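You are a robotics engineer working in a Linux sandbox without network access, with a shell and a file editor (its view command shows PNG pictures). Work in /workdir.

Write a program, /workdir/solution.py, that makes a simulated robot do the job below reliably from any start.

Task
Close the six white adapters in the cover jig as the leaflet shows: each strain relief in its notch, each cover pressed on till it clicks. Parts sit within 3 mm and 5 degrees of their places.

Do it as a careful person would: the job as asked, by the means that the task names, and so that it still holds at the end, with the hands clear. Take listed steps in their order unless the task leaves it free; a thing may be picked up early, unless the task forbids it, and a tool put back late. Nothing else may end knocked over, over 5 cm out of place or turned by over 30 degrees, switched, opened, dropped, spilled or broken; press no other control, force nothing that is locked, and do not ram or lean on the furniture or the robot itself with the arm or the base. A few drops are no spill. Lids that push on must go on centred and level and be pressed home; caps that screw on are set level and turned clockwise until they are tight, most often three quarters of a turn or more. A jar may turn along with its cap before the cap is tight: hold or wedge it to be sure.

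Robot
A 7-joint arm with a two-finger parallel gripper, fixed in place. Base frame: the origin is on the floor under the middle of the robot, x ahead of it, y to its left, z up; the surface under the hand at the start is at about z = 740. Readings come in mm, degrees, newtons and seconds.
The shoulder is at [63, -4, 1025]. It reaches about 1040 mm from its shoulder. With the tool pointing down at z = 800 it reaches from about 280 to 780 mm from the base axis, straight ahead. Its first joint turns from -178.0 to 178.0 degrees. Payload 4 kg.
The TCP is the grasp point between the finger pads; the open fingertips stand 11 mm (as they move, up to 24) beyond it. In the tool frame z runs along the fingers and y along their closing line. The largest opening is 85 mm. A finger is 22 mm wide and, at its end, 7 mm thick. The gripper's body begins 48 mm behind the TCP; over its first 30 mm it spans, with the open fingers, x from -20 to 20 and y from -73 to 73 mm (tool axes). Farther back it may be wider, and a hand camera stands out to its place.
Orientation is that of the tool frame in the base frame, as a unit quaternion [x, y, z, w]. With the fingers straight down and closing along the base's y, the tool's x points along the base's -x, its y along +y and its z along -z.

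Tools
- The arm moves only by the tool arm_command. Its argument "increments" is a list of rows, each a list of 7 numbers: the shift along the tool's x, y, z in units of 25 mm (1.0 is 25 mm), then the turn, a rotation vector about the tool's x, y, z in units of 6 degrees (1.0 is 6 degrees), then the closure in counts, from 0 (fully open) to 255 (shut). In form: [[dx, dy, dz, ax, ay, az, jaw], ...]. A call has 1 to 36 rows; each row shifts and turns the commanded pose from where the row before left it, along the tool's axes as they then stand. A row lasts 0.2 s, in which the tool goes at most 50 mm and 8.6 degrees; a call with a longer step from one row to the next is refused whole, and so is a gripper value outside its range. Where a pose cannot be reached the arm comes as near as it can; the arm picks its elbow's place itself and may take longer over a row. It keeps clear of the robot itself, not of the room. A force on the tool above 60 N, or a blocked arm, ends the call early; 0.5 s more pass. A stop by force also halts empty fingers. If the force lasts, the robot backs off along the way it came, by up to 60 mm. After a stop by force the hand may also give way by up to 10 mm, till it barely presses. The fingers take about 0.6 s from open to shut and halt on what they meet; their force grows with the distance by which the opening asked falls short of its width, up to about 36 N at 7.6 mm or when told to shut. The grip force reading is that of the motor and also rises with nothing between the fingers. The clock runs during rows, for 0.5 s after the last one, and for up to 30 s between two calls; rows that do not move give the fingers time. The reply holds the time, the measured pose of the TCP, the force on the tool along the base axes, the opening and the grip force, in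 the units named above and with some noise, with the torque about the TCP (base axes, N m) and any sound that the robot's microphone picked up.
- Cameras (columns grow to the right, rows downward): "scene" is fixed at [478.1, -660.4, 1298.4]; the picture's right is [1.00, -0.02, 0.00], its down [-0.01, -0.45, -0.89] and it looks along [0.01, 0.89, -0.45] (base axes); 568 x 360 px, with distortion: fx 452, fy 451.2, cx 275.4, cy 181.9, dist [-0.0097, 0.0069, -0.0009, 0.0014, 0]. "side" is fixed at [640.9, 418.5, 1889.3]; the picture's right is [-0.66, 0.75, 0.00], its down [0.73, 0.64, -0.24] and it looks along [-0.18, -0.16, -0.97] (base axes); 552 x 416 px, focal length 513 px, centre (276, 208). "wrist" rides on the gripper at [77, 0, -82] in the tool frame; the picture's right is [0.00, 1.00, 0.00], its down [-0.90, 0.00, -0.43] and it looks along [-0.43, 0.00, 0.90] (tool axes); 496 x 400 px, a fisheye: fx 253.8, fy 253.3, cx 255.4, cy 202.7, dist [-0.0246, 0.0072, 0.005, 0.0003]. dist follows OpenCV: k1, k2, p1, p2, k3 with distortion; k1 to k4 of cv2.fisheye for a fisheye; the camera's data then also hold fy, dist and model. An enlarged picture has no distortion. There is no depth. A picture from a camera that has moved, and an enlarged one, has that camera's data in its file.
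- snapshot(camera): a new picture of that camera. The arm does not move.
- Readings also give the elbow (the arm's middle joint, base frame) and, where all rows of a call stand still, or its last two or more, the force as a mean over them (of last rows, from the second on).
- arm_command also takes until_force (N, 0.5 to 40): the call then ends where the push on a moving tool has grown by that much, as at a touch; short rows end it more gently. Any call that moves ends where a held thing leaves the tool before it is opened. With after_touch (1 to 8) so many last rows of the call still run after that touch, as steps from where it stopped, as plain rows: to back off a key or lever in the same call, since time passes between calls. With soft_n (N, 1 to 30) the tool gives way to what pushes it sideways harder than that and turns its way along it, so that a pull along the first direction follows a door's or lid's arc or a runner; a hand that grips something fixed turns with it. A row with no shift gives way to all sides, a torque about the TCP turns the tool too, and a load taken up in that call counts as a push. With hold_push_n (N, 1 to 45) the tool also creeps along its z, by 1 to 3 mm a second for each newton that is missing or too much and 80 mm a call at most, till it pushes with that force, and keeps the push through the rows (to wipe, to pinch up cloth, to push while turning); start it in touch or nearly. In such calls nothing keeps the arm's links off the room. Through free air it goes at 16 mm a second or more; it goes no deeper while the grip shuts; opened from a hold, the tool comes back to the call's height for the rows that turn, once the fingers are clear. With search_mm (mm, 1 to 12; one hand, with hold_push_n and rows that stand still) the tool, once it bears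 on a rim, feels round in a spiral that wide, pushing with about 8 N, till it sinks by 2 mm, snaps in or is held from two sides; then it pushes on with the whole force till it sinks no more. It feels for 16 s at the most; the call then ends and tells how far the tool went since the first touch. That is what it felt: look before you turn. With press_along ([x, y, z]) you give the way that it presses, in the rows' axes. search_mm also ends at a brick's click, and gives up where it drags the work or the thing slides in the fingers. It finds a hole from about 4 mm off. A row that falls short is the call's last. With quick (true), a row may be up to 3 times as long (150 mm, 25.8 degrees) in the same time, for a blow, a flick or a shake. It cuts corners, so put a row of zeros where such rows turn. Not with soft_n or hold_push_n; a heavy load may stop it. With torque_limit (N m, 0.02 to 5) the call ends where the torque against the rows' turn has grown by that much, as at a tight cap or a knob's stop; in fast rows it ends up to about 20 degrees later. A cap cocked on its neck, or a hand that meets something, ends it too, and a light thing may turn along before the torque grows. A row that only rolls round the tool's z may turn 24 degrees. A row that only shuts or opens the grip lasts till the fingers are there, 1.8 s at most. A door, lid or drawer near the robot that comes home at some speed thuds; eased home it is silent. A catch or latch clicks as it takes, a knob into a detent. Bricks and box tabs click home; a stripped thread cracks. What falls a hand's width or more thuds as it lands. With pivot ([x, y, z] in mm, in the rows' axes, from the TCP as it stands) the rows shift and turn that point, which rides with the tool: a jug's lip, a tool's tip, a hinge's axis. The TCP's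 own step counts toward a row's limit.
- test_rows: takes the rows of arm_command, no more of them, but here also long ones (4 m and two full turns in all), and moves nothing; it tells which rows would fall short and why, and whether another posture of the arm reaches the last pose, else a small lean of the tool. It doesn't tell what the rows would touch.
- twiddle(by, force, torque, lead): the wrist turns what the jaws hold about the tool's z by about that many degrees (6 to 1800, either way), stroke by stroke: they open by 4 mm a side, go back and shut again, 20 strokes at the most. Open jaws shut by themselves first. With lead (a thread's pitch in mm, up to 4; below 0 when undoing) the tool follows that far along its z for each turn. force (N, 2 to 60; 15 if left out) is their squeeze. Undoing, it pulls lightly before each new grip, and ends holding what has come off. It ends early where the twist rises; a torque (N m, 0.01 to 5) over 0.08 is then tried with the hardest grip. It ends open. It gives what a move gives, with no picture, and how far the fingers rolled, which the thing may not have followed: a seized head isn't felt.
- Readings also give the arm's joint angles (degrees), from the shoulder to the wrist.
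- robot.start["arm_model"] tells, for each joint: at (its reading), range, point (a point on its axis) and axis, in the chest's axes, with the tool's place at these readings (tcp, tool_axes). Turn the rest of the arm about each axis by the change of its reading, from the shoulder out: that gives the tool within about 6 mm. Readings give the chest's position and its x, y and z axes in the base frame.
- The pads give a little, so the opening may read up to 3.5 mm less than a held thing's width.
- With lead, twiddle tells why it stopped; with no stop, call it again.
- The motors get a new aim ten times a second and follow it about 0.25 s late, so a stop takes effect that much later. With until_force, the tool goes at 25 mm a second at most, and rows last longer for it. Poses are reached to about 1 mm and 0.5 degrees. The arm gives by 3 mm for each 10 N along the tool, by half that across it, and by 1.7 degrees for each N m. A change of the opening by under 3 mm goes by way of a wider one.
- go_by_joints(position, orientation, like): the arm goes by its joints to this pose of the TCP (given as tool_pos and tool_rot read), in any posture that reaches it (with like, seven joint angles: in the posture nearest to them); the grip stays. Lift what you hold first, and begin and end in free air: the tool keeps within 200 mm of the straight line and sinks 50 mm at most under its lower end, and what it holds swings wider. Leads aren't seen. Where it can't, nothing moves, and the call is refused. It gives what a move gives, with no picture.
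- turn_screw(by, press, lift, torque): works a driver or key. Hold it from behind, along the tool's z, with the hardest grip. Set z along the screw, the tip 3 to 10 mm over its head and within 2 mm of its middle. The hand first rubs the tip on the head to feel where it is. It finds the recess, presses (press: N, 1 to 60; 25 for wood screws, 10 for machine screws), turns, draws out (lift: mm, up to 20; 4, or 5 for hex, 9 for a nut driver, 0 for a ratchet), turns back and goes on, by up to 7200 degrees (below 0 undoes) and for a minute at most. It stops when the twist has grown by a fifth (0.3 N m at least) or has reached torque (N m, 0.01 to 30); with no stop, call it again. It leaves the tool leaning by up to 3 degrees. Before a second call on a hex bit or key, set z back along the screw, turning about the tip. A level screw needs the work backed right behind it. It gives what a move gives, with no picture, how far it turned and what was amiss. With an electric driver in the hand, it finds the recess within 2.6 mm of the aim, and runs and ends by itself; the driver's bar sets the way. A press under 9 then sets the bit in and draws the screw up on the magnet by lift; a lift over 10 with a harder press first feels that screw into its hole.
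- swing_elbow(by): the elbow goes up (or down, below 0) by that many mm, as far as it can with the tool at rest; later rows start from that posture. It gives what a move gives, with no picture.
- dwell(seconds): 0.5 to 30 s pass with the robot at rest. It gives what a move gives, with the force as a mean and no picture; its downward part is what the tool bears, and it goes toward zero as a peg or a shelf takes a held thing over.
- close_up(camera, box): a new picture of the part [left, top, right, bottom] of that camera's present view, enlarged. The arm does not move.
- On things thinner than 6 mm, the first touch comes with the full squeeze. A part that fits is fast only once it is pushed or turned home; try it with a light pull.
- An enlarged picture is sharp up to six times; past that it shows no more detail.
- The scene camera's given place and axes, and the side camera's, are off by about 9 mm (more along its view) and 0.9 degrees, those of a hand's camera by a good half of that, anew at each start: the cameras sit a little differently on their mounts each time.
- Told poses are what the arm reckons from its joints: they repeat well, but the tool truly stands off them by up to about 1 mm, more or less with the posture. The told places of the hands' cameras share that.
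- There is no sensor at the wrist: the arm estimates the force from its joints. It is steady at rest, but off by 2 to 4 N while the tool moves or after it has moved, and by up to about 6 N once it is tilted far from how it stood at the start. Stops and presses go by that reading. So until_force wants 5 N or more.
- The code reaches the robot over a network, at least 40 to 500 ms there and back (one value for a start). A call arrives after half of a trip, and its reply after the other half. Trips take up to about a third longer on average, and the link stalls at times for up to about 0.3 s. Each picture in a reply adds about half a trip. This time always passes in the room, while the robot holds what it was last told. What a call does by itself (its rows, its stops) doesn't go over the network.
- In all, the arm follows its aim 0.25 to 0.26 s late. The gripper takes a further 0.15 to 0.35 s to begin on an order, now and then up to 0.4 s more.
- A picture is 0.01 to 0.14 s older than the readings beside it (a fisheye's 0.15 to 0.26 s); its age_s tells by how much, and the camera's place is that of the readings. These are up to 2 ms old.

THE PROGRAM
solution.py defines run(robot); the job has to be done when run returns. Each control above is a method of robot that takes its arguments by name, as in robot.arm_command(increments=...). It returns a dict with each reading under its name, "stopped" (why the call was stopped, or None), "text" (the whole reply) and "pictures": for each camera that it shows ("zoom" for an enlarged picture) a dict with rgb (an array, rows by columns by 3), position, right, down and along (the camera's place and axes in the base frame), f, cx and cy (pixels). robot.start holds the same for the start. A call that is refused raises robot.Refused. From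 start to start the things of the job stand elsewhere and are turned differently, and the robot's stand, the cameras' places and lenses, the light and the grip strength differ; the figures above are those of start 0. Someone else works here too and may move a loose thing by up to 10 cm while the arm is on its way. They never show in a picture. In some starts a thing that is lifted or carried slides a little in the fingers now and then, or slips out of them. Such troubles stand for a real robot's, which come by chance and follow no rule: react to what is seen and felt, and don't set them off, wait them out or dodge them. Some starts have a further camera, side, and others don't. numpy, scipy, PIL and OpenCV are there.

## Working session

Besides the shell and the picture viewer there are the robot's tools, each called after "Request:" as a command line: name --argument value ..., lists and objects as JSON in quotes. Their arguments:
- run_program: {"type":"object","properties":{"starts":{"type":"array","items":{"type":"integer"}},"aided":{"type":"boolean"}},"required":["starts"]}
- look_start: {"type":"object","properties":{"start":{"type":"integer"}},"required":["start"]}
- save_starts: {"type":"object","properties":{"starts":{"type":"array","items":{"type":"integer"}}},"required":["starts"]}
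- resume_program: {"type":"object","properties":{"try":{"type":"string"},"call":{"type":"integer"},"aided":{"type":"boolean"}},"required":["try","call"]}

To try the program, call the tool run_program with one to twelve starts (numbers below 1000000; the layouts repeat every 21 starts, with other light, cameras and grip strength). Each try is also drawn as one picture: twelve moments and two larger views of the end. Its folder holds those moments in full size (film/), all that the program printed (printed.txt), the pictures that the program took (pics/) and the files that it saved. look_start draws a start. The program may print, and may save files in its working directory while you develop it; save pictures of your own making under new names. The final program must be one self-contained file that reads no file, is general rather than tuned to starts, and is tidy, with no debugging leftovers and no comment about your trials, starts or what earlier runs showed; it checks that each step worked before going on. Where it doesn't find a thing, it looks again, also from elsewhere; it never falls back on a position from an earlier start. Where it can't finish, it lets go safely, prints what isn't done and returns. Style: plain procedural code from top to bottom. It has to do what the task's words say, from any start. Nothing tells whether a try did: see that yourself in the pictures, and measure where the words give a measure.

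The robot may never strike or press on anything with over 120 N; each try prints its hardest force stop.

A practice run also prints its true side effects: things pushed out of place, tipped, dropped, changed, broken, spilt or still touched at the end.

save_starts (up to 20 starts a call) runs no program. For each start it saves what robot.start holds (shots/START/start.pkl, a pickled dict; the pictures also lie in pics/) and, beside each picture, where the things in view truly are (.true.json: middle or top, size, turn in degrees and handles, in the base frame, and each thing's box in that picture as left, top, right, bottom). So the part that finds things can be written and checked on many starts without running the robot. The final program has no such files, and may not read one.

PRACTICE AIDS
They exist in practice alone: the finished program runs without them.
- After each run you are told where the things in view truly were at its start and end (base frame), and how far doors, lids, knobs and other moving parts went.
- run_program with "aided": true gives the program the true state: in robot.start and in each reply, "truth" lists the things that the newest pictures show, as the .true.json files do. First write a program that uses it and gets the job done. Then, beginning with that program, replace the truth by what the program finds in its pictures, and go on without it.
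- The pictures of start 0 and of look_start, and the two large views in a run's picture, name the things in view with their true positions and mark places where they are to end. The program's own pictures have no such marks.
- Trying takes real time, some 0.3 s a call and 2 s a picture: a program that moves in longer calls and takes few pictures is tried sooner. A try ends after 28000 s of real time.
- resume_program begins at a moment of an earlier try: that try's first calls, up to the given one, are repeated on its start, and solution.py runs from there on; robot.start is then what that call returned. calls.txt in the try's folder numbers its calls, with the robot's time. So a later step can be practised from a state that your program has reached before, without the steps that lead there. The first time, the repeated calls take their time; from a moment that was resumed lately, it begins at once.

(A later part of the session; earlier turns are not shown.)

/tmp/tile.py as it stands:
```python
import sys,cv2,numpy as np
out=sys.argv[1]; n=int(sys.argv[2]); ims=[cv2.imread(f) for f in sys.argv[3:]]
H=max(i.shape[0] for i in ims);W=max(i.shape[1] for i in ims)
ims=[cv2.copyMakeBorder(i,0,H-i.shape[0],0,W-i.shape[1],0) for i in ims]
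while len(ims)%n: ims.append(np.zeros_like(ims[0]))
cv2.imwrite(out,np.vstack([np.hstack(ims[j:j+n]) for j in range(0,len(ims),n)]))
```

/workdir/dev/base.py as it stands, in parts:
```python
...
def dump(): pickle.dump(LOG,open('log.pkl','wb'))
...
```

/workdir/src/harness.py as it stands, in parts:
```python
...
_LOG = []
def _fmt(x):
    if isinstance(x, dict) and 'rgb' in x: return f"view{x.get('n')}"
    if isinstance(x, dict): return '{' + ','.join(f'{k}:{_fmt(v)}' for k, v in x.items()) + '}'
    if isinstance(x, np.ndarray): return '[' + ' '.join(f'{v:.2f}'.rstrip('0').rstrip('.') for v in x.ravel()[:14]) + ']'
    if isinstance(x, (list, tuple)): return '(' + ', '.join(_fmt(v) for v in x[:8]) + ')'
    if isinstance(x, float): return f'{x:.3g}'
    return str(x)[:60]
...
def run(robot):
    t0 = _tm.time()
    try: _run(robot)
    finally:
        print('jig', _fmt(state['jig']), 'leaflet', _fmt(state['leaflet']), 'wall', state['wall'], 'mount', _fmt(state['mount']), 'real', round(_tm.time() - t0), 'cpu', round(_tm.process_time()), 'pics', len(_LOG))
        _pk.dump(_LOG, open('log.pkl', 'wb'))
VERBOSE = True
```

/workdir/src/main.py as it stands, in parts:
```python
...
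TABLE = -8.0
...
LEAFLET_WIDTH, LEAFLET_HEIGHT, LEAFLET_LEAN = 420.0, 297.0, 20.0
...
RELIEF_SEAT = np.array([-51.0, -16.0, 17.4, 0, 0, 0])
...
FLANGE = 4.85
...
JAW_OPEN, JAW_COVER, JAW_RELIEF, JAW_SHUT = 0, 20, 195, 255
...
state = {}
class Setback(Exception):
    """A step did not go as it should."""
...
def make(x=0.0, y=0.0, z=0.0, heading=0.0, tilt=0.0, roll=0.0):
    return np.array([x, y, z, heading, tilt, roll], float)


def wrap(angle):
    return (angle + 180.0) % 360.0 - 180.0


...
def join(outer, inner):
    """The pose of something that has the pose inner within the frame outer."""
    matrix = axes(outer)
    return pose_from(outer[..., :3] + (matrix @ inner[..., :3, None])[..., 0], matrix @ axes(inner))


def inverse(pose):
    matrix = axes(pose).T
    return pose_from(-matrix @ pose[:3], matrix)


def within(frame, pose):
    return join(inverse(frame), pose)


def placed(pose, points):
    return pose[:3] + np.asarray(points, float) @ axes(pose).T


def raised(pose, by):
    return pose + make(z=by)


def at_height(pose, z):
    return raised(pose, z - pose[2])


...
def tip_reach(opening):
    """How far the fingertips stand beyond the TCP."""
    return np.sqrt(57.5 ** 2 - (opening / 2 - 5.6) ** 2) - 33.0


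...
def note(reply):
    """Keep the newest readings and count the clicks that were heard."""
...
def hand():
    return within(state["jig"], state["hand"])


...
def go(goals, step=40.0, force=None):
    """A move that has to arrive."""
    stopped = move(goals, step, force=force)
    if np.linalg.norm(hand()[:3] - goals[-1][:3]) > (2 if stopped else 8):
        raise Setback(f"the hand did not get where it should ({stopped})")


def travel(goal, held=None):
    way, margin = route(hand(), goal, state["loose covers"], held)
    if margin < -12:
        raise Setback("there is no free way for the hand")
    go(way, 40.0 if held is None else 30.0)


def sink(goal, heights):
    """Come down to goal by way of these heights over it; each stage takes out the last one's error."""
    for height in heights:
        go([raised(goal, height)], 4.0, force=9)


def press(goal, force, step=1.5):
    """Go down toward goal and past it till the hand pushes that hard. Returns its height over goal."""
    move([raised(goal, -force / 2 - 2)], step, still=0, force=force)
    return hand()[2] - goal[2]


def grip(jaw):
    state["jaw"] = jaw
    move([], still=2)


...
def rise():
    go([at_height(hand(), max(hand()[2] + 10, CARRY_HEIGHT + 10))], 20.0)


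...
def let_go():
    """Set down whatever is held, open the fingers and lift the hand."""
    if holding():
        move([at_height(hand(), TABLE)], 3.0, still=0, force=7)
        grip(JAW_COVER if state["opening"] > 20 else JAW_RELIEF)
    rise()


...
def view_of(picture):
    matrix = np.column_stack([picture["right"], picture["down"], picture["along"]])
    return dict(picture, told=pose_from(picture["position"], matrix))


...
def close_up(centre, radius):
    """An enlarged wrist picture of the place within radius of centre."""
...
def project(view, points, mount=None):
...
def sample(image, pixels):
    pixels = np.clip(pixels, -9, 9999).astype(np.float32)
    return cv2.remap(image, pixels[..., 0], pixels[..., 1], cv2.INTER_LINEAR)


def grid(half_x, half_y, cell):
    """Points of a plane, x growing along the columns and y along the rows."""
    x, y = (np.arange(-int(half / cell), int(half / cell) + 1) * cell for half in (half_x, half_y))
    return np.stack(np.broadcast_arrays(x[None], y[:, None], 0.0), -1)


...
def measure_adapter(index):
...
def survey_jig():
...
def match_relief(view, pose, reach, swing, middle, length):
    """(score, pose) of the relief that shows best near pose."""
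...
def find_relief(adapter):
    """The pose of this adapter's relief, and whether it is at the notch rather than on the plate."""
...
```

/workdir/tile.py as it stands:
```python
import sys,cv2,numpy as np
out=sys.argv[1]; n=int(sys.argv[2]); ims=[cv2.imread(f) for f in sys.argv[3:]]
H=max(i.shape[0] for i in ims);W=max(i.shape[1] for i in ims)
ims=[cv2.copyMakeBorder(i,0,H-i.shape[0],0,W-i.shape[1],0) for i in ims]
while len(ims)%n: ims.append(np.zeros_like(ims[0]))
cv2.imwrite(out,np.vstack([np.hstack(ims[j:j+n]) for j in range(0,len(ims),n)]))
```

View /workdir/my/a.png

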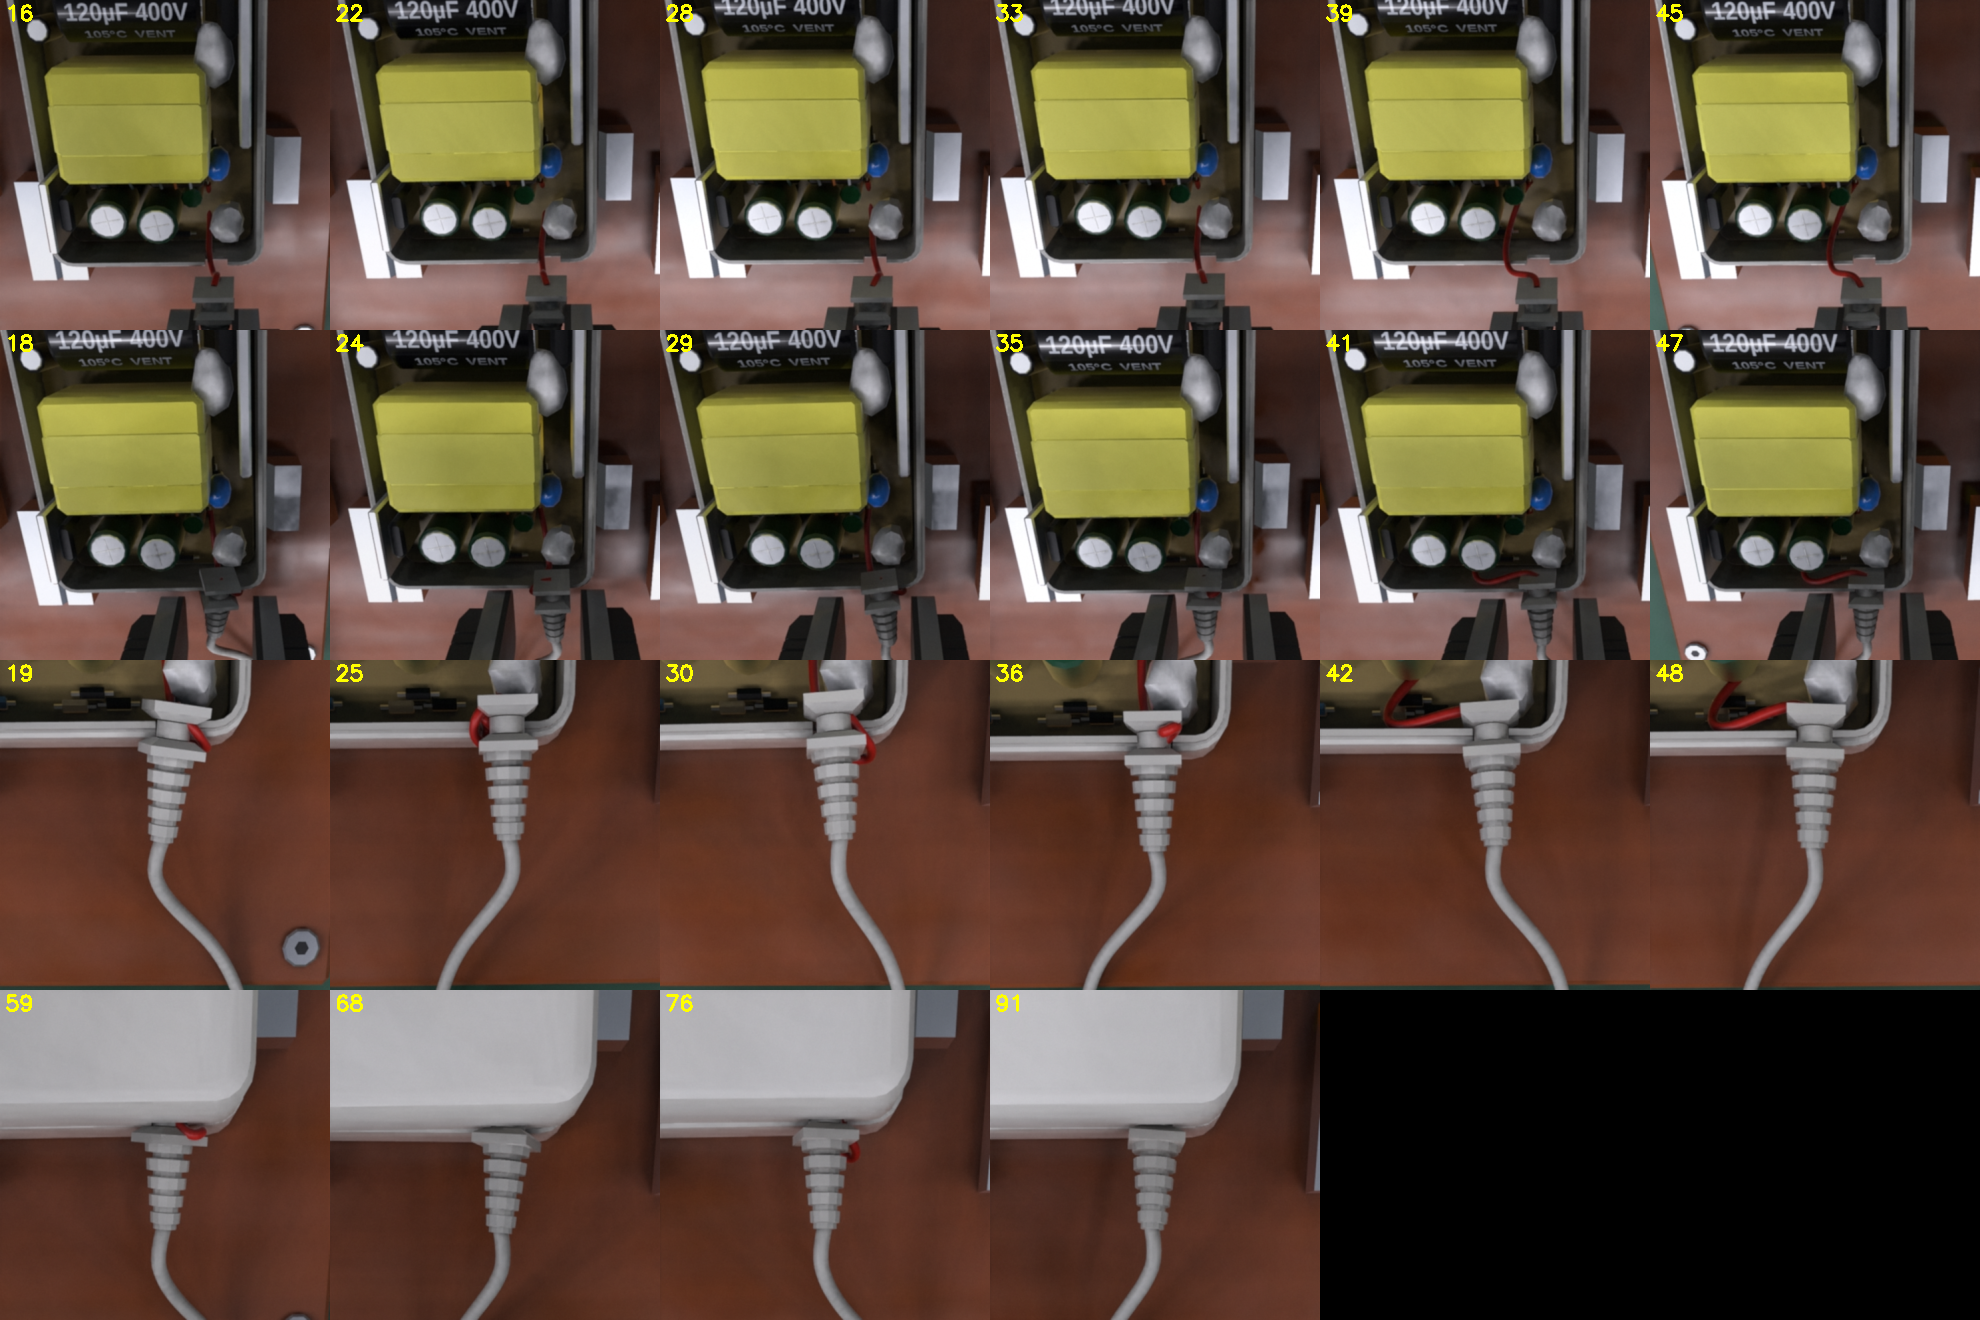

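```bash
cd /workdir; ls runs/020_start1/pics | sed -n 1,12p; ls runs/020_start1/pics | grep -c true; ls my/*.png | head -50; grep -il leaflet dev/*.py
```

```text
000_scene.json
000_scene.png
000_side.json
000_side.png
000_wrist.json
000_wrist.png
005_wrist.json
005_wrist.png
007_zoom.json
007_zoom.png
010_zoom.json
010_zoom.png
0
my/a.png
my/b.png
my/m_scene0.png
my/m_scene1.png
my/m_side0.png
my/m_side1.png
my/m_wrist0.png
my/m_wrist1.png
```

```bash
cd /workdir; for d in runs/00[1-4]*; do echo $d $(ls $d/pics/*.png | xargs -n1 basename | tr '\n' ' '); done
```

```text
runs/002_start1 000_scene.png 000_side.png 000_wrist.png
runs/003_start1 000_scene.png 000_side.png 000_wrist.png 001_zoom.png 002_zoom.png 003_zoom.png 004_zoom.png 005_zoom.png 006_zoom.png 007_zoom.png
runs/004_start1 000_scene.png 000_side.png 000_wrist.png 002_wrist.png 006_wrist.png 007_zoom.png 008_zoom.png 009_zoom.png 011_wrist.png 012_zoom.png 013_zoom.png 017_wrist.png 018_zoom.png 019_zoom.png 023_wrist.png 024_zoom.png 025_zoom.png 028_wrist.png
```

```bash
cd /workdir; python3 tile.py my/a.png 3 runs/004_start1/pics/007_zoom.png runs/004_start1/pics/008_zoom.png runs/004_start1/pics/009_zoom.png runs/004_start1/pics/012_zoom.png runs/004_start1/pics/013_zoom.png runs/004_start1/pics/018_zoom.png
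```

```text
(no output)
```

View /workdir/my/a.png

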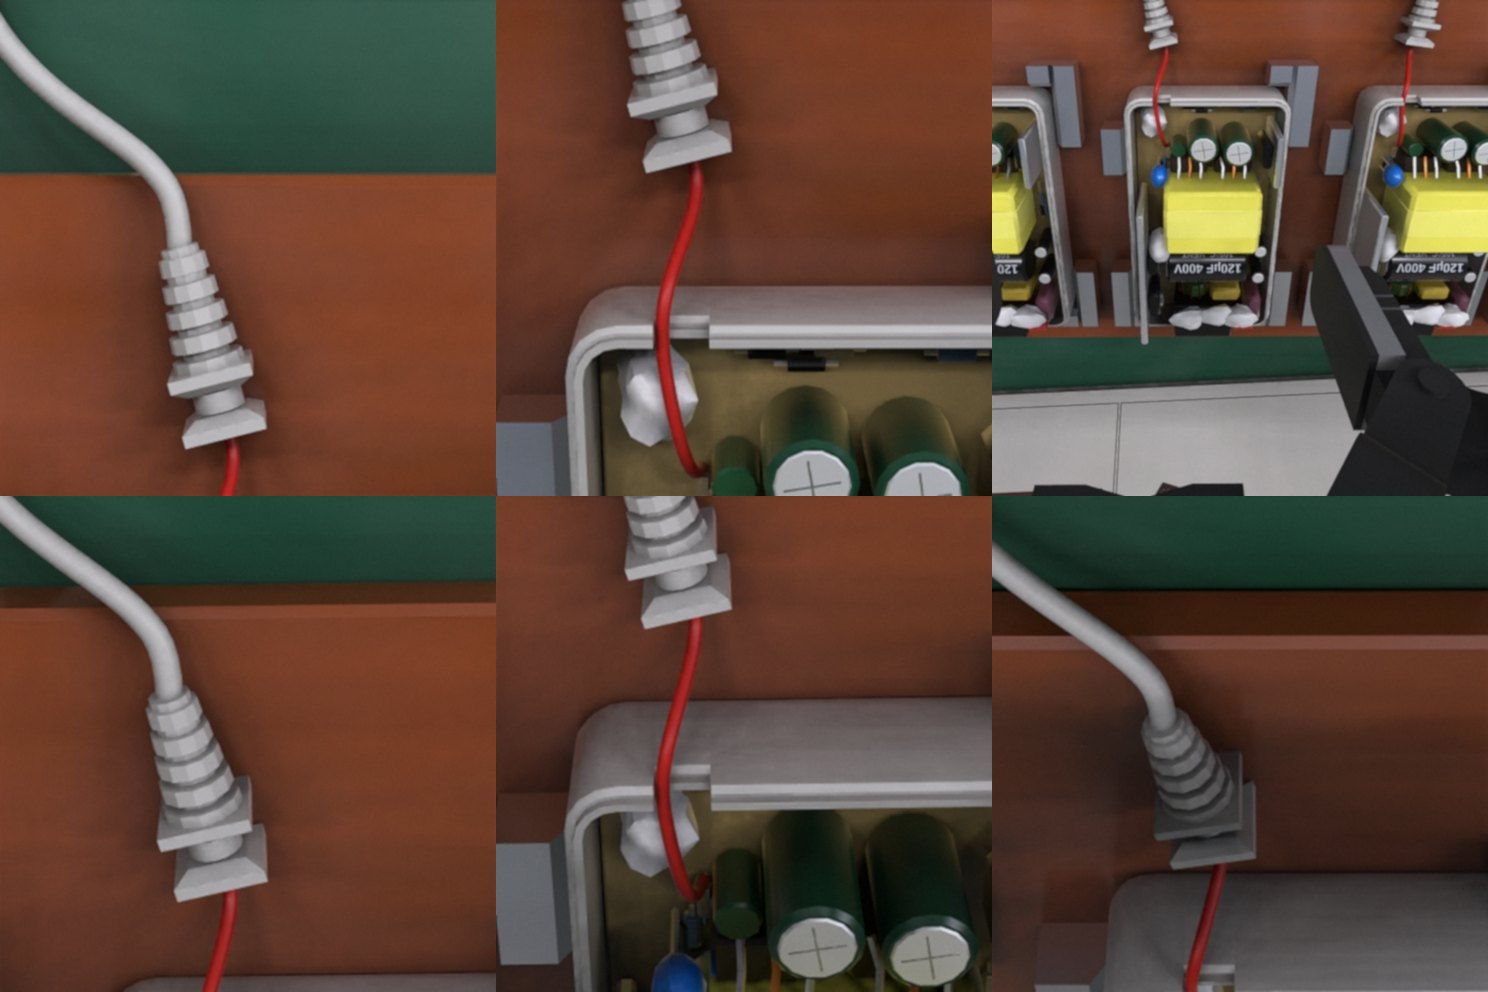

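```bash
cd /workdir; python3 tile.py my/a.png 3 runs/003_start1/pics/00[1-6]_zoom.png
```

```text
(no output)
```

View /workdir/my/a.png

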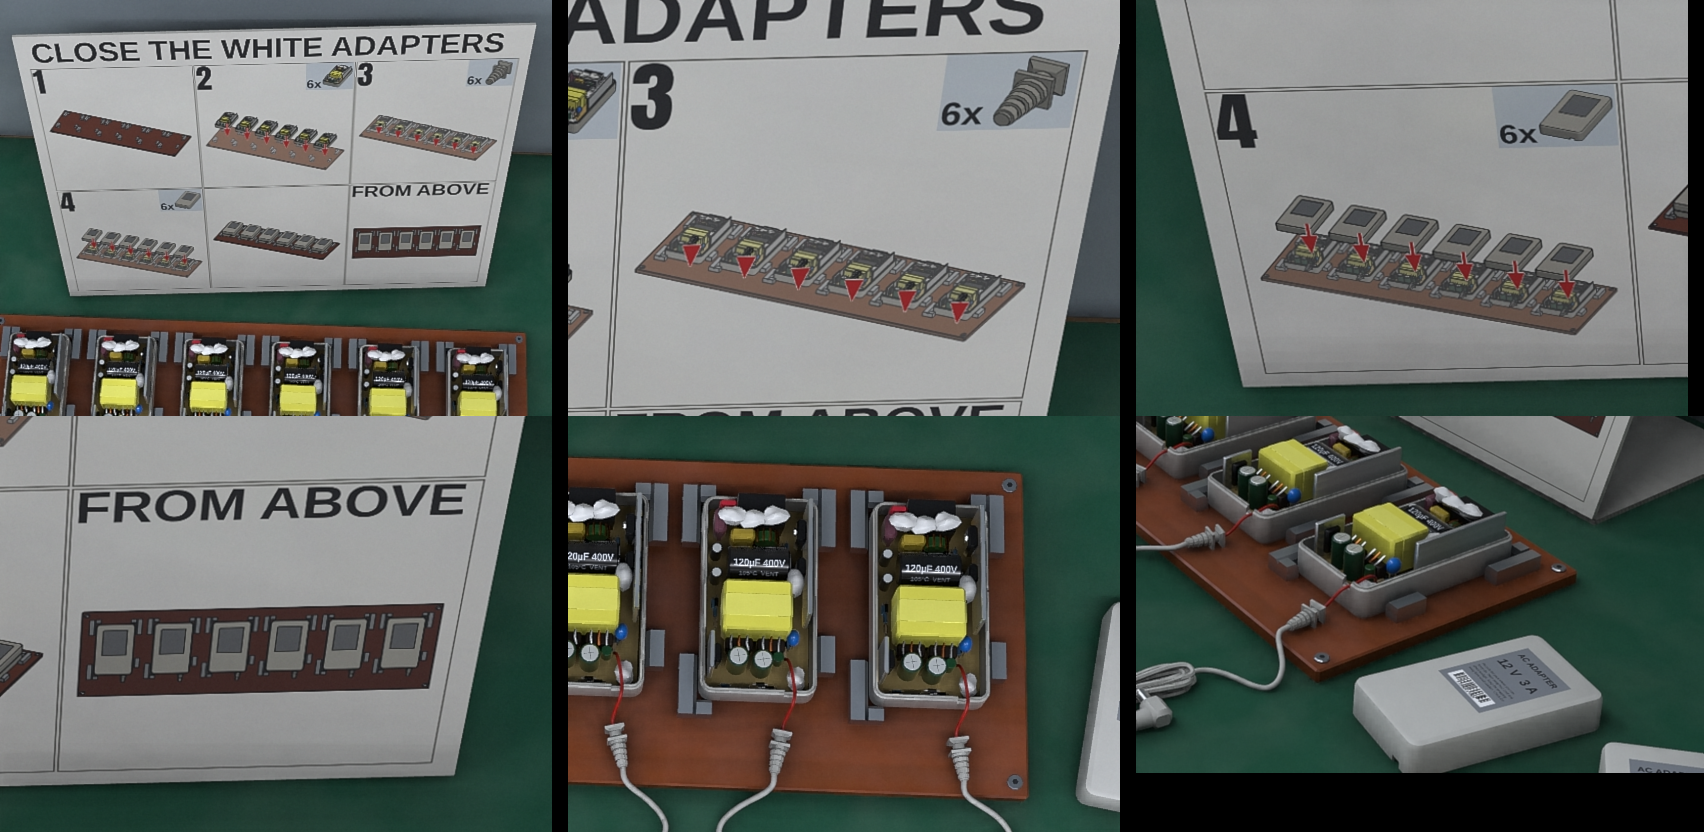

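```bash
cd /workdir; cat > src/xlib.py <<'E'

# ---- experiment helpers
VERBOSE = False
def _truth(index, tag=''):
    a = state['adapters'][index]; out = []
    ts = state.get('truth', [])
    for t in ts:
        p = placed(inverse(join(state['jig'], a)), np.array(t['centre']))
        if 'relief' in t['name'] and np.hypot(p[0] + 60, p[1] + 16) < 40:
            out.append(f"{p.round(1)} yaw {wrap(t['yaw'] + 90 - state['jig'][3] - a[3]):.0f} tilt {t['tilt']} z {t['foot_top_z']}")
    _LOG[-1]['truth'] = ts; _LOG[-1]['tag'] = (index, tag)
    print('@', index, tag, 'view', len(_LOG) - 1, ' | '.join(out))
def _rows(dz, n=1, still=0, **k):
    rows = [[0, 0, -dz / n / 25, 0, 0, 0, state['jaw']]] * n + [[0, 0, 0, 0, 0, 0, state['jaw']]] * still
    y = note(state['robot'].arm_command(increments=rows, **k))
    if y['stopped']: print('@ rows stopped', y['stopped'])
def _look(index, tag='', at=(-50, -14, 20), r=24):
    close_up(join(state['adapters'][index], make(*at)), r); _truth(index, tag)
def _init(robot):
    state.update({"robot": robot, "jig": make(), "mount": make(), "jaw": JAW_OPEN, "clicks": 0, "wall": 280.0,
                  "leaflet": make(90, 0, TABLE, 0, -LEAFLET_LEAN), "leaflet width": LEAFLET_WIDTH + 100,
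                  "adapters": [], "loose covers": [], "reliefs fitted": set(), "closed": set()})
    note(robot.start)
    state["wrist"] = view_of(robot.start["pictures"]["wrist"])
    state["eye"] = within(state["hand"], state["wrist"]["told"])
    survey_jig()
def _pick(index, bite=7, back=13.3):
    adapter = measure_adapter(index)
    relief, _ = find_relief(adapter)
    grasp = join(relief, make(-back, 0, FLANGE - bite + tip_reach(2 * FLANGE)))
    state["jaw"] = JAW_RELIEF
    travel(raised(grasp, 34)); sink(grasp, (10, 4, 0))
    held = within(hand(), relief) * [1, 0, 1, 0, 0, 0]
    grip(JAW_SHUT)
    if state['opening'] < 5: raise Setback('missed')
    print('@', index, 'picked', _fmt(within(join(adapter, RELIEF_SEAT), relief)), 'held', _fmt(held))
    return adapter, held
E
cat > src/x2.py <<'E'
PATHS = {
 0: [(6, -12, 20), (6, -12, 11), (6, 0, 11), (0, 0, 11)],
 1: [(6, 12, 20), (6, 12, 14), (6, 0, 11), (0, 0, 11)],
 2: [(0, -20, 20), (8, -20, 12), (8, 0, 12), (0, 0, 11)],
 3: [(-15, -20, 14), (6, -15, 12), (6, 0, 12), (0, 0, 11)],
 4: [(-15, 20, 14), (0, 15, 14), (4, 0, 12), (0, 0, 11)],
 5: [(8, 0, 30), (12, 0, 20), (12, 0, 12), (0, 0, 11)],
}
def _run(robot):
    _init(robot)
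    for index in range(6):
        try:
            adapter, held = _pick(index)
            seat = join(adapter, RELIEF_SEAT)
            at = lambda *p: join(join(seat, make(*p)), inverse(held))
            go([at_height(hand(), at(*PATHS[index][0])[2])], 8.0)
            for p in PATHS[index]:
                go([at(*p)], 6.0); _look(index, str(p), (-48, -14, 24))
            goal = at(0, 0, 0)
            sink(goal, (8,))
            press(goal, 7, 0.7)
            _rows(-3 - max(0, hand()[2] - goal[2]), 3, 2); _rows(3, 2, 1)
            grip(JAW_RELIEF); _look(index, 'released')
            rise()
            find_relief(adapter); _truth(index, 'top')
        except Setback as e:
            print('@ Setback', e); let_go()
E
cat src/main.py src/harness.py src/xlib.py src/x2.py > solution.py
python3 - <<'E'
s=open('/workdir/src/harness.py').read()
s=s.replace("        _pk.dump(_LOG, open('log.pkl', 'wb'))","        _pk.dump(_LOG, open('log.pkl', 'wb'))\n        print(' ' * 3000)")
open('/workdir/src/harness.py','w').write(s)
E
cat src/main.py src/harness.py src/xlib.py src/x2.py > solution.py
cat > my/tags.py <<'E'
import sys,pickle,glob,numpy as np,cv2
d=sorted(glob.glob('runs/*/'))[-1] if len(sys.argv)<4 else sys.argv[3]
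L=pickle.load(open(d+'/log.pkl','rb'))
nc=int(sys.argv[1]); size=int(sys.argv[2]); ims=[]
for v in L:
    if 'tag' in v:
        im=cv2.resize(np.ascontiguousarray(v['rgb'][...,::-1]),(size,size),interpolation=cv2.INTER_AREA)
        im=(255*(im/255.)**0.7).astype(np.uint8)
        cv2.putText(im,f"{v['n']} {v['tag'][0]} {v['tag'][1]}",(3,14),0,0.45,(0,255,255),1); ims.append(im)
while len(ims)%nc: ims.append(ims[0]*0)
cv2.imwrite('my/a.png',np.vstack([np.hstack(ims[r:r+nc]) for r in range(0,len(ims),nc)]))
E
```

```text
(no output)
```

Request:
run_program --starts '[1]' --aided true

```text
start 1: the program ran to its end; ended at 288 s after 184 calls; force stops 0; side effects: none; picture: runs/021_start1/film.png
truly, at the start (base frame, mm): open white adapter middle [260.0, 535.0, 764.0], turned -45.0 degrees; open white adapter middle [320.0, 474.0, 764.0], turned -45.0 degrees; open white adapter middle [381.0, 414.0, 764.0], turned -45.0 degrees; open white adapter middle [442.0, 353.0, 764.0], turned -45.0 degrees; open white adapter middle [503.0, 292.0, 764.0], turned -45.0 degrees; open white adapter middle [564.0, 231.0, 764.0], turned -45.0 degrees; white strain relief middle [212.0, 472.0, 753.0], turned -57.0 degrees; white strain relief middle [276.0, 407.0, 753.0], turned -35.0 degrees; white strain relief middle [334.0, 350.0, 753.0], turned -53.0 degrees; white strain relief middle [399.0, 285.0, 753.0], turned -31.0 degrees; white strain relief middle [455.0, 228.0, 753.0], turned -55.0 degrees; white strain relief middle [520.0, 164.0, 753.0], turned -36.0 degrees; white adapter cover middle [52.0, 554.0, 749.0], turned 23.0 degrees; white adapter cover middle [151.0, 629.0, 749.0], turned 41.0 degrees; white adapter cover middle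 [266.0, 717.0, 749.0], turned -177.0 degrees; white adapter cover middle [608.0, 117.0, 749.0], turned -55.0 degrees
truly, at the end (base frame, mm): open white adapter middle [259.0, 535.0, 764.0], turned -45.0 degrees; open white adapter middle [320.0, 474.0, 764.0], turned -45.0 degrees; open white adapter middle [381.0, 414.0, 764.0], turned -45.0 degrees; open white adapter middle [443.0, 353.0, 764.0], turned -45.0 degrees; open white adapter middle [503.0, 293.0, 764.0], turned -45.0 degrees; open white adapter middle [563.0, 230.0, 764.0], turned -46.0 degrees; white strain relief middle [230.0, 483.0, 765.0], turned -45.0 degrees; white strain relief middle [292.0, 422.0, 766.0], turned -41.0 degrees; white strain relief middle [351.0, 362.0, 766.0], turned -52.0 degrees; white strain relief middle [414.0, 300.0, 769.0], turned -42.0 degrees; white strain relief middle [475.0, 238.0, 770.0], turned -55.0 degrees; white strain relief middle [535.0, 177.0, 769.0], turned -39.0 degrees; white adapter cover middle [52.0, 554.0, 749.0], turned 23.0 degrees; white adapter cover middle [151.0, 629.0, 749.0], turned 41.0 degrees; white adapter cover middle [266.0, 717.0, 749.0], turned -177.0 degrees; white adapter cover middle [608.0, 117.0, 749.0], turned -55.0 degrees
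```

```bash
cd /workdir; d=$(ls -d runs/*/ | tail -1); grep '^@\|!!' $d/printed.txt | grep -v ') view'; python3 my/tags.py 6 260
```

```text
@ 0 picked [-20.91 3.87 -12.55 -11.5 -0 0] held [13.46 0 -22.13 0 -0 0]
@ 0 released view 20 [-58.5 -15.7  17.6] yaw 0 tilt 5 z [759.0, 771.0]
@ 0 top view 21 [-58.5 -15.7  17.6] yaw 0 tilt 5 z [759.0, 771.0]
@ 1 picked [-21 0.28 -12.55 10 -0 0] held [13.36 -0 -21.82 0 0 0]
@ 1 released view 28 [-57.9 -16.7  18.9] yaw 3 tilt 3 z [760.0, 771.0]
@ 1 top view 29 [-57.9 -16.7  18.9] yaw 4 tilt 3 z [760.0, 771.0]
@ 2 picked [-20.89 2.97 -12.55 -7.5 -0 0] held [13.68 0 -22.29 0 -0 -0]
@ 2 released view 36 [-58.4 -14.8  18.3] yaw -7 tilt 1 z [761.0, 771.0]
@ 2 top view 37 [-58.4 -14.8  18.3] yaw -7 tilt 1 z [761.0, 771.0]
@ 3 picked [-20.67 -0.32 -12.55 14 -0 0] held [13.72 0 -21.88 0 0 -0]
@ 3 released view 44 [-57.4 -17.2  21.6] yaw 3 tilt 10 z [763.0, 775.0]
@ 3 top view 45 [-57.4 -17.2  21.6] yaw 3 tilt 10 z [763.0, 775.0]
@ 4 picked [-21.23 3.29 -12.55 -9.5 -0 0] held [13.73 -0 -22.91 0 -0 -0]
@ 4 released view 52 [-58.5 -18.1  22.5] yaw -10 tilt 8 z [764.0, 776.0]
@ 4 top view 53 [-58.5 -18.1  22.5] yaw -10 tilt 8 z [764.0, 776.0]
@ 5 picked [-20.68 0.54 -12.55 9 -0 0] held [12.93 0 -21.74 0 -0 0]
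@ 5 released view 60 [-59.5 -18.3  22.7] yaw 6 tilt 11 z [763.0, 776.0]
@ 5 top view 61 [-58.8 -17.6  21.7] yaw 6 tilt 13 z [763.0, 776.0]
```

View /workdir/my/a.png

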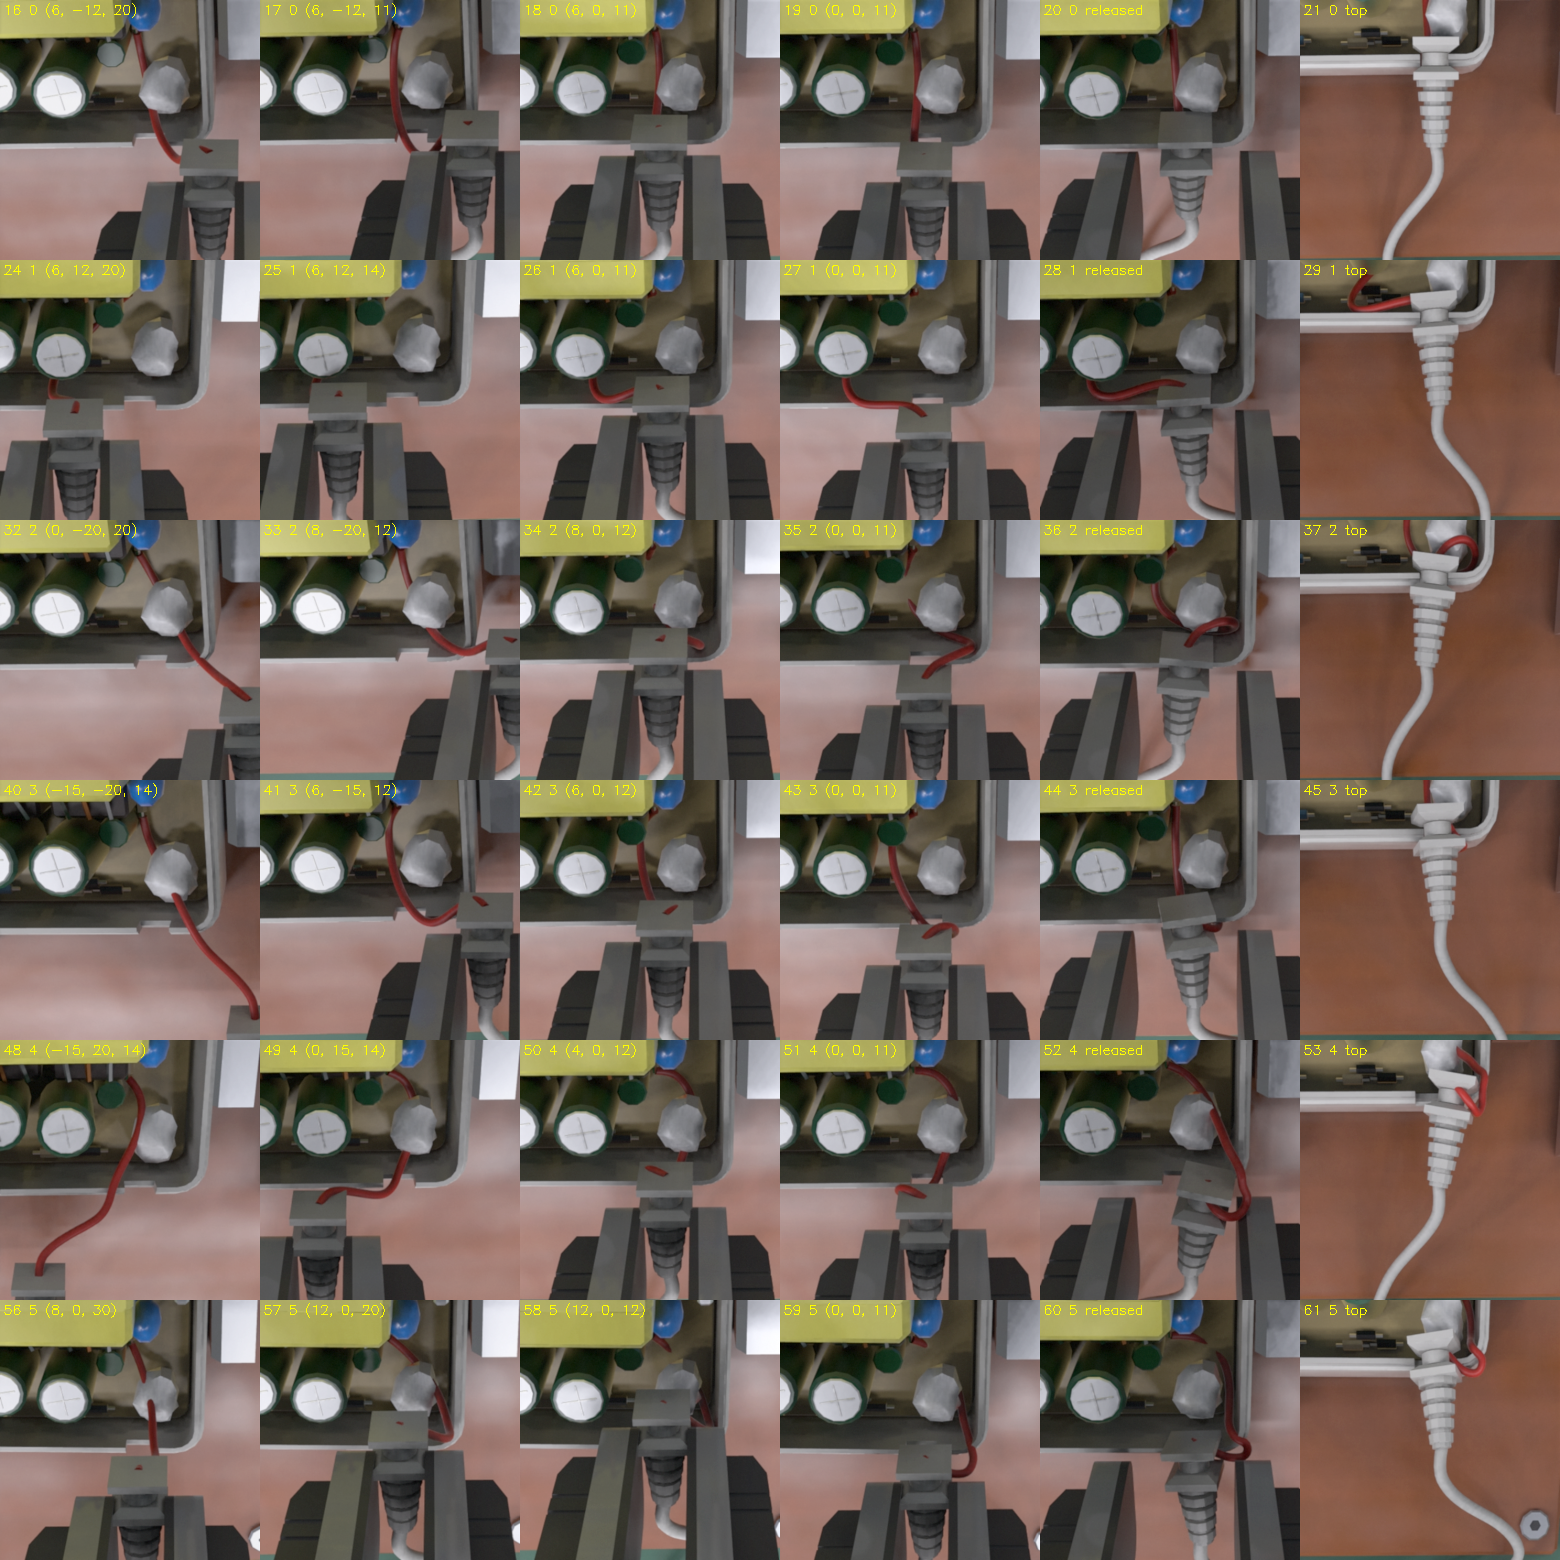

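```bash
cd /workdir; ls runs/021_start1/film; python3 - <<'E'
import pickle,cv2,numpy as np,glob
L=pickle.load(open('runs/021_start1/log.pkl','rb'))
a=cv2.imread('runs/021_start1/film.png')[600:,:]
b=np.ascontiguousarray(L[4]['rgb'][...,::-1]); b=cv2.resize(b,None,fx=2,fy=2)
out=np.zeros((400+800,1280,3),np.uint8); out[:400]=a; out[400:,:992]=b
cv2.imwrite('my/a.png',out)
E
```

```text
00_0s.png
01_20s.png
02_41s.png
03_65s.png
04_83s.png
05_101s.png
06_120s.png
07_142s.png
08_170s.png
09_214s.png
10_253s.png
11_288s.png
```

View /workdir/my/a.png

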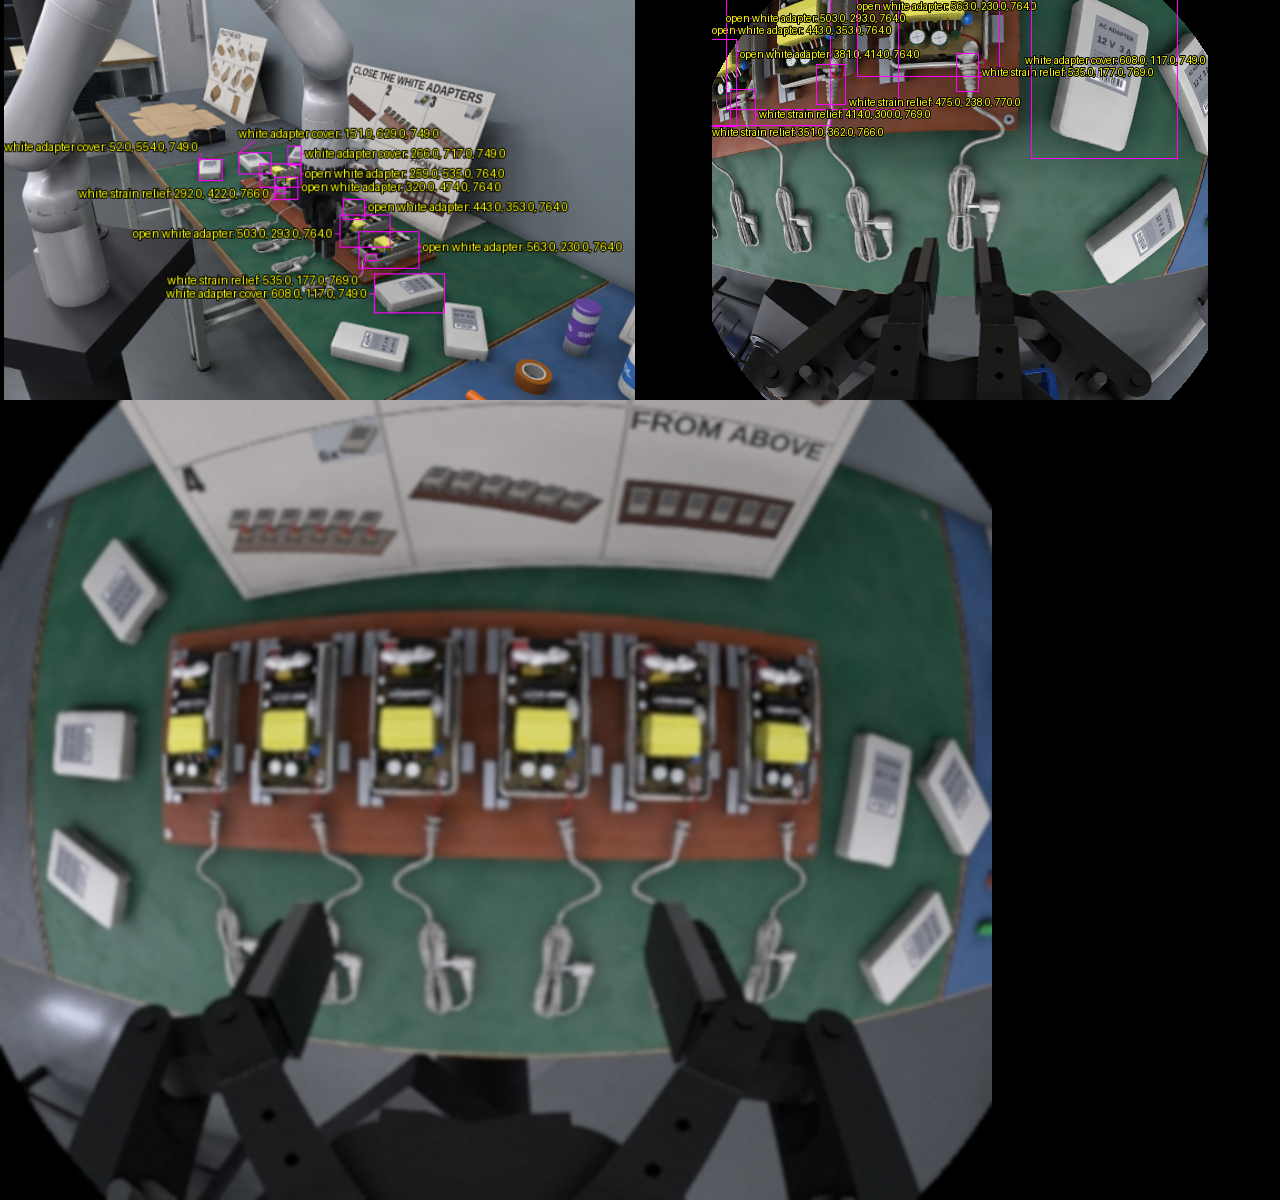

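```bash
cd /workdir; cat > my/tpose.py <<'E'
import sys,pickle,glob,itertools,numpy as np
sys.path[:0]=['src']
from main import *
np.set_printoptions(precision=1,suppress=True,linewidth=200)
C=np.array(list(itertools.product((-17.6,3.85),(-4.85,4.85),(-4.85,4.85))))
d=sorted(glob.glob('runs/*/'))[-1] if len(sys.argv)<2 else sys.argv[1]
L=pickle.load(open(d+'/log.pkl','rb'))
for v in L:
    if 'tag' in v and v['tag'][1] in('released','top'):
        state['jig']=v['jig'];state['mount']=v['mount']
        a=v['adapters'][v['tag'][0]]
        for t in v['truth']:
            p=placed(inverse(join(v['jig'],a)),np.array(t['centre']))
            if 'relief' in t['name'] and np.hypot(p[0]+60,p[1]+16)<40:
                yaw=wrap(t['yaw']+90-v['jig'][3]-a[3])
                pose=join(a,join(make(*p,yaw),make(6.9)))
                q=project(v,placed(pose,C))
                print(v['n'],t['box'],np.r_[q.min(0),q.max(0)],t['tilt'], {k:x for k,x in t.items() if k not in('name','box','centre','size','yaw','tilt','foot_top_z')})
E
python3 my/tpose.py
```

```text
Traceback (most recent call last):
  File "/workdir/my/tpose.py", line 18, in <module>
    print(v['n'],t['box'],np.r_[q.min(0),q.max(0)],t['tilt'], {k:x for k,x in t.items() if k not in('name','box','centre','size','yaw','tilt','foot_top_z')})
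                 ~^^^^^^^
KeyError: 'box'
```

```bash
cd /workdir; cat > my/t5.py <<'E'
import sys,pickle,glob,itertools,numpy as np
sys.path[:0]=['src']
from main import *
np.set_printoptions(precision=2,suppress=True,linewidth=200)
L=pickle.load(open('runs/021_start1/log.pkl','rb'))
ims=[];prof=[]
for n,i in((15,0),(23,1),(31,2),(39,3),(47,4),(55,5)):
    v=L[n];state['jig']=v['jig'];state['mount']=v['mount'];a=v['adapters'][i]
    s,p=match_relief(v,at_height(join(a,RELIEF_SEAT+make(-18)),4.85),28,180,-6,24)
    g=grid(13,7,0.02)+[-7,0,0]
    im=sample(v['rgb'],project(v,placed(p,g))); ims.append(im)
    red=im[...,0].astype(float)-im[...,1]
    prof.append(red)
m=np.mean(ims,0).astype(np.uint8)
for x in range(-20,7):
    u=int((x+20)/0.02); cv2.line(m,(u,0),(u,25 if x%5 else 60),(255,255,0),1)
for y in range(-7,8):
    u=int((y+7)/0.02); cv2.line(m,(0,u),(25 if y%5 else 60,u),(255,255,0),1)
cv2.imwrite('my/a.png',m[...,::-1])
r=np.mean(prof,0); bg=np.median(r[:30],0); 
w=(1-np.clip(r/ (np.maximum(r[:20].mean(0),r[-20:].mean(0))*0.8),0,1)>0.4).sum(0)*0.01
print([(round(-20+k*0.02,1),round(w[k],2)) for k in range(75,1250,15)])
E
python3 my/t5.py
```

```text
[(-18.5, np.float64(1.52)), (-18.2, np.float64(1.51)), (-17.9, np.float64(1.57)), (-17.6, np.float64(2.03)), (-17.3, np.float64(2.23)), (-17.0, np.float64(2.26)), (-16.7, np.float64(2.46)), (-16.4, np.float64(2.74)), (-16.1, np.float64(2.81)), (-15.8, np.float64(2.84)), (-15.5, np.float64(2.86)), (-15.2, np.float64(2.88)), (-14.9, np.float64(2.88)), (-14.6, np.float64(2.72)), (-14.3, np.float64(2.48)), (-14.0, np.float64(2.63)), (-13.7, np.float64(3.05)), (-13.4, np.float64(3.17)), (-13.1, np.float64(3.2)), (-12.8, np.float64(3.21)), (-12.5, np.float64(3.23)), (-12.2, np.float64(3.27)), (-11.9, np.float64(3.19)),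 (-11.6, np.float64(2.76)), (-11.3, np.float64(2.78)), (-11.0, np.float64(3.32)), (-10.7, np.float64(3.52)), (-10.4, np.float64(3.57)), (-10.1, np.float64(3.58)), (-9.8, np.float64(3.6)), (-9.5, np.float64(3.6)), (-9.2, np.float64(3.59)), (-8.9, np.float64(3.18)), (-8.6, np.float64(2.84)), (-8.3, np.float64(3.38)), (-8.0, np.float64(3.82)), (-7.7, np.float64(3.92)), (-7.4, np.float64(3.94)), (-7.1, np.float64(3.96)), (-6.8, np.float64(3.98)), (-6.5, np.float64(3.98)), (-6.2, np.float64(3.88)), (-5.9, np.float64(3.27)), (-5.6, np.float64(3.38)), (-5.3, np.float64(4.09)), (-5.0, np.float64(4.24)), (-4.7, np.float64(4.29)), (-4.4, np.float64(4.51)), (-4.1, np.float64(5.09)), (-3.8, np.float64(5.16)), (-3.5, np.float64(5.17)), (-3.2, np.float64(5.16)), (-2.9, np.float64(5.15)), (-2.6, np.float64(5.0)), (-2.3, np.float64(4.63)), (-2.0, np.float64(4.24)), (-1.7, np.float64(3.94)), (-1.4, np.float64(3.7)), (-1.1, np.float64(3.41)), (-0.8, np.float64(3.27)), (-0.5, np.float64(3.24)), (-0.2, np.float64(3.15)), (0.1, np.float64(3.15)), (0.4, np.float64(3.13)), (0.7, np.float64(3.12)), (1.0, np.float64(3.25)), (1.3, np.float64(3.72)), (1.6, np.float64(4.13)), (1.9, np.float64(4.57)), (2.2, np.float64(4.99)), (2.5, np.float64(5.14)), (2.8, np.float64(5.16)), (3.1, np.float64(5.19)), (3.4, np.float64(5.17)), (3.7, np.float64(5.13)), (4.0, np.float64(3.83)), (4.3, np.float64(1.89)), (4.6, np.float64(0.56)), (4.9, np.float64(0.0))]
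```

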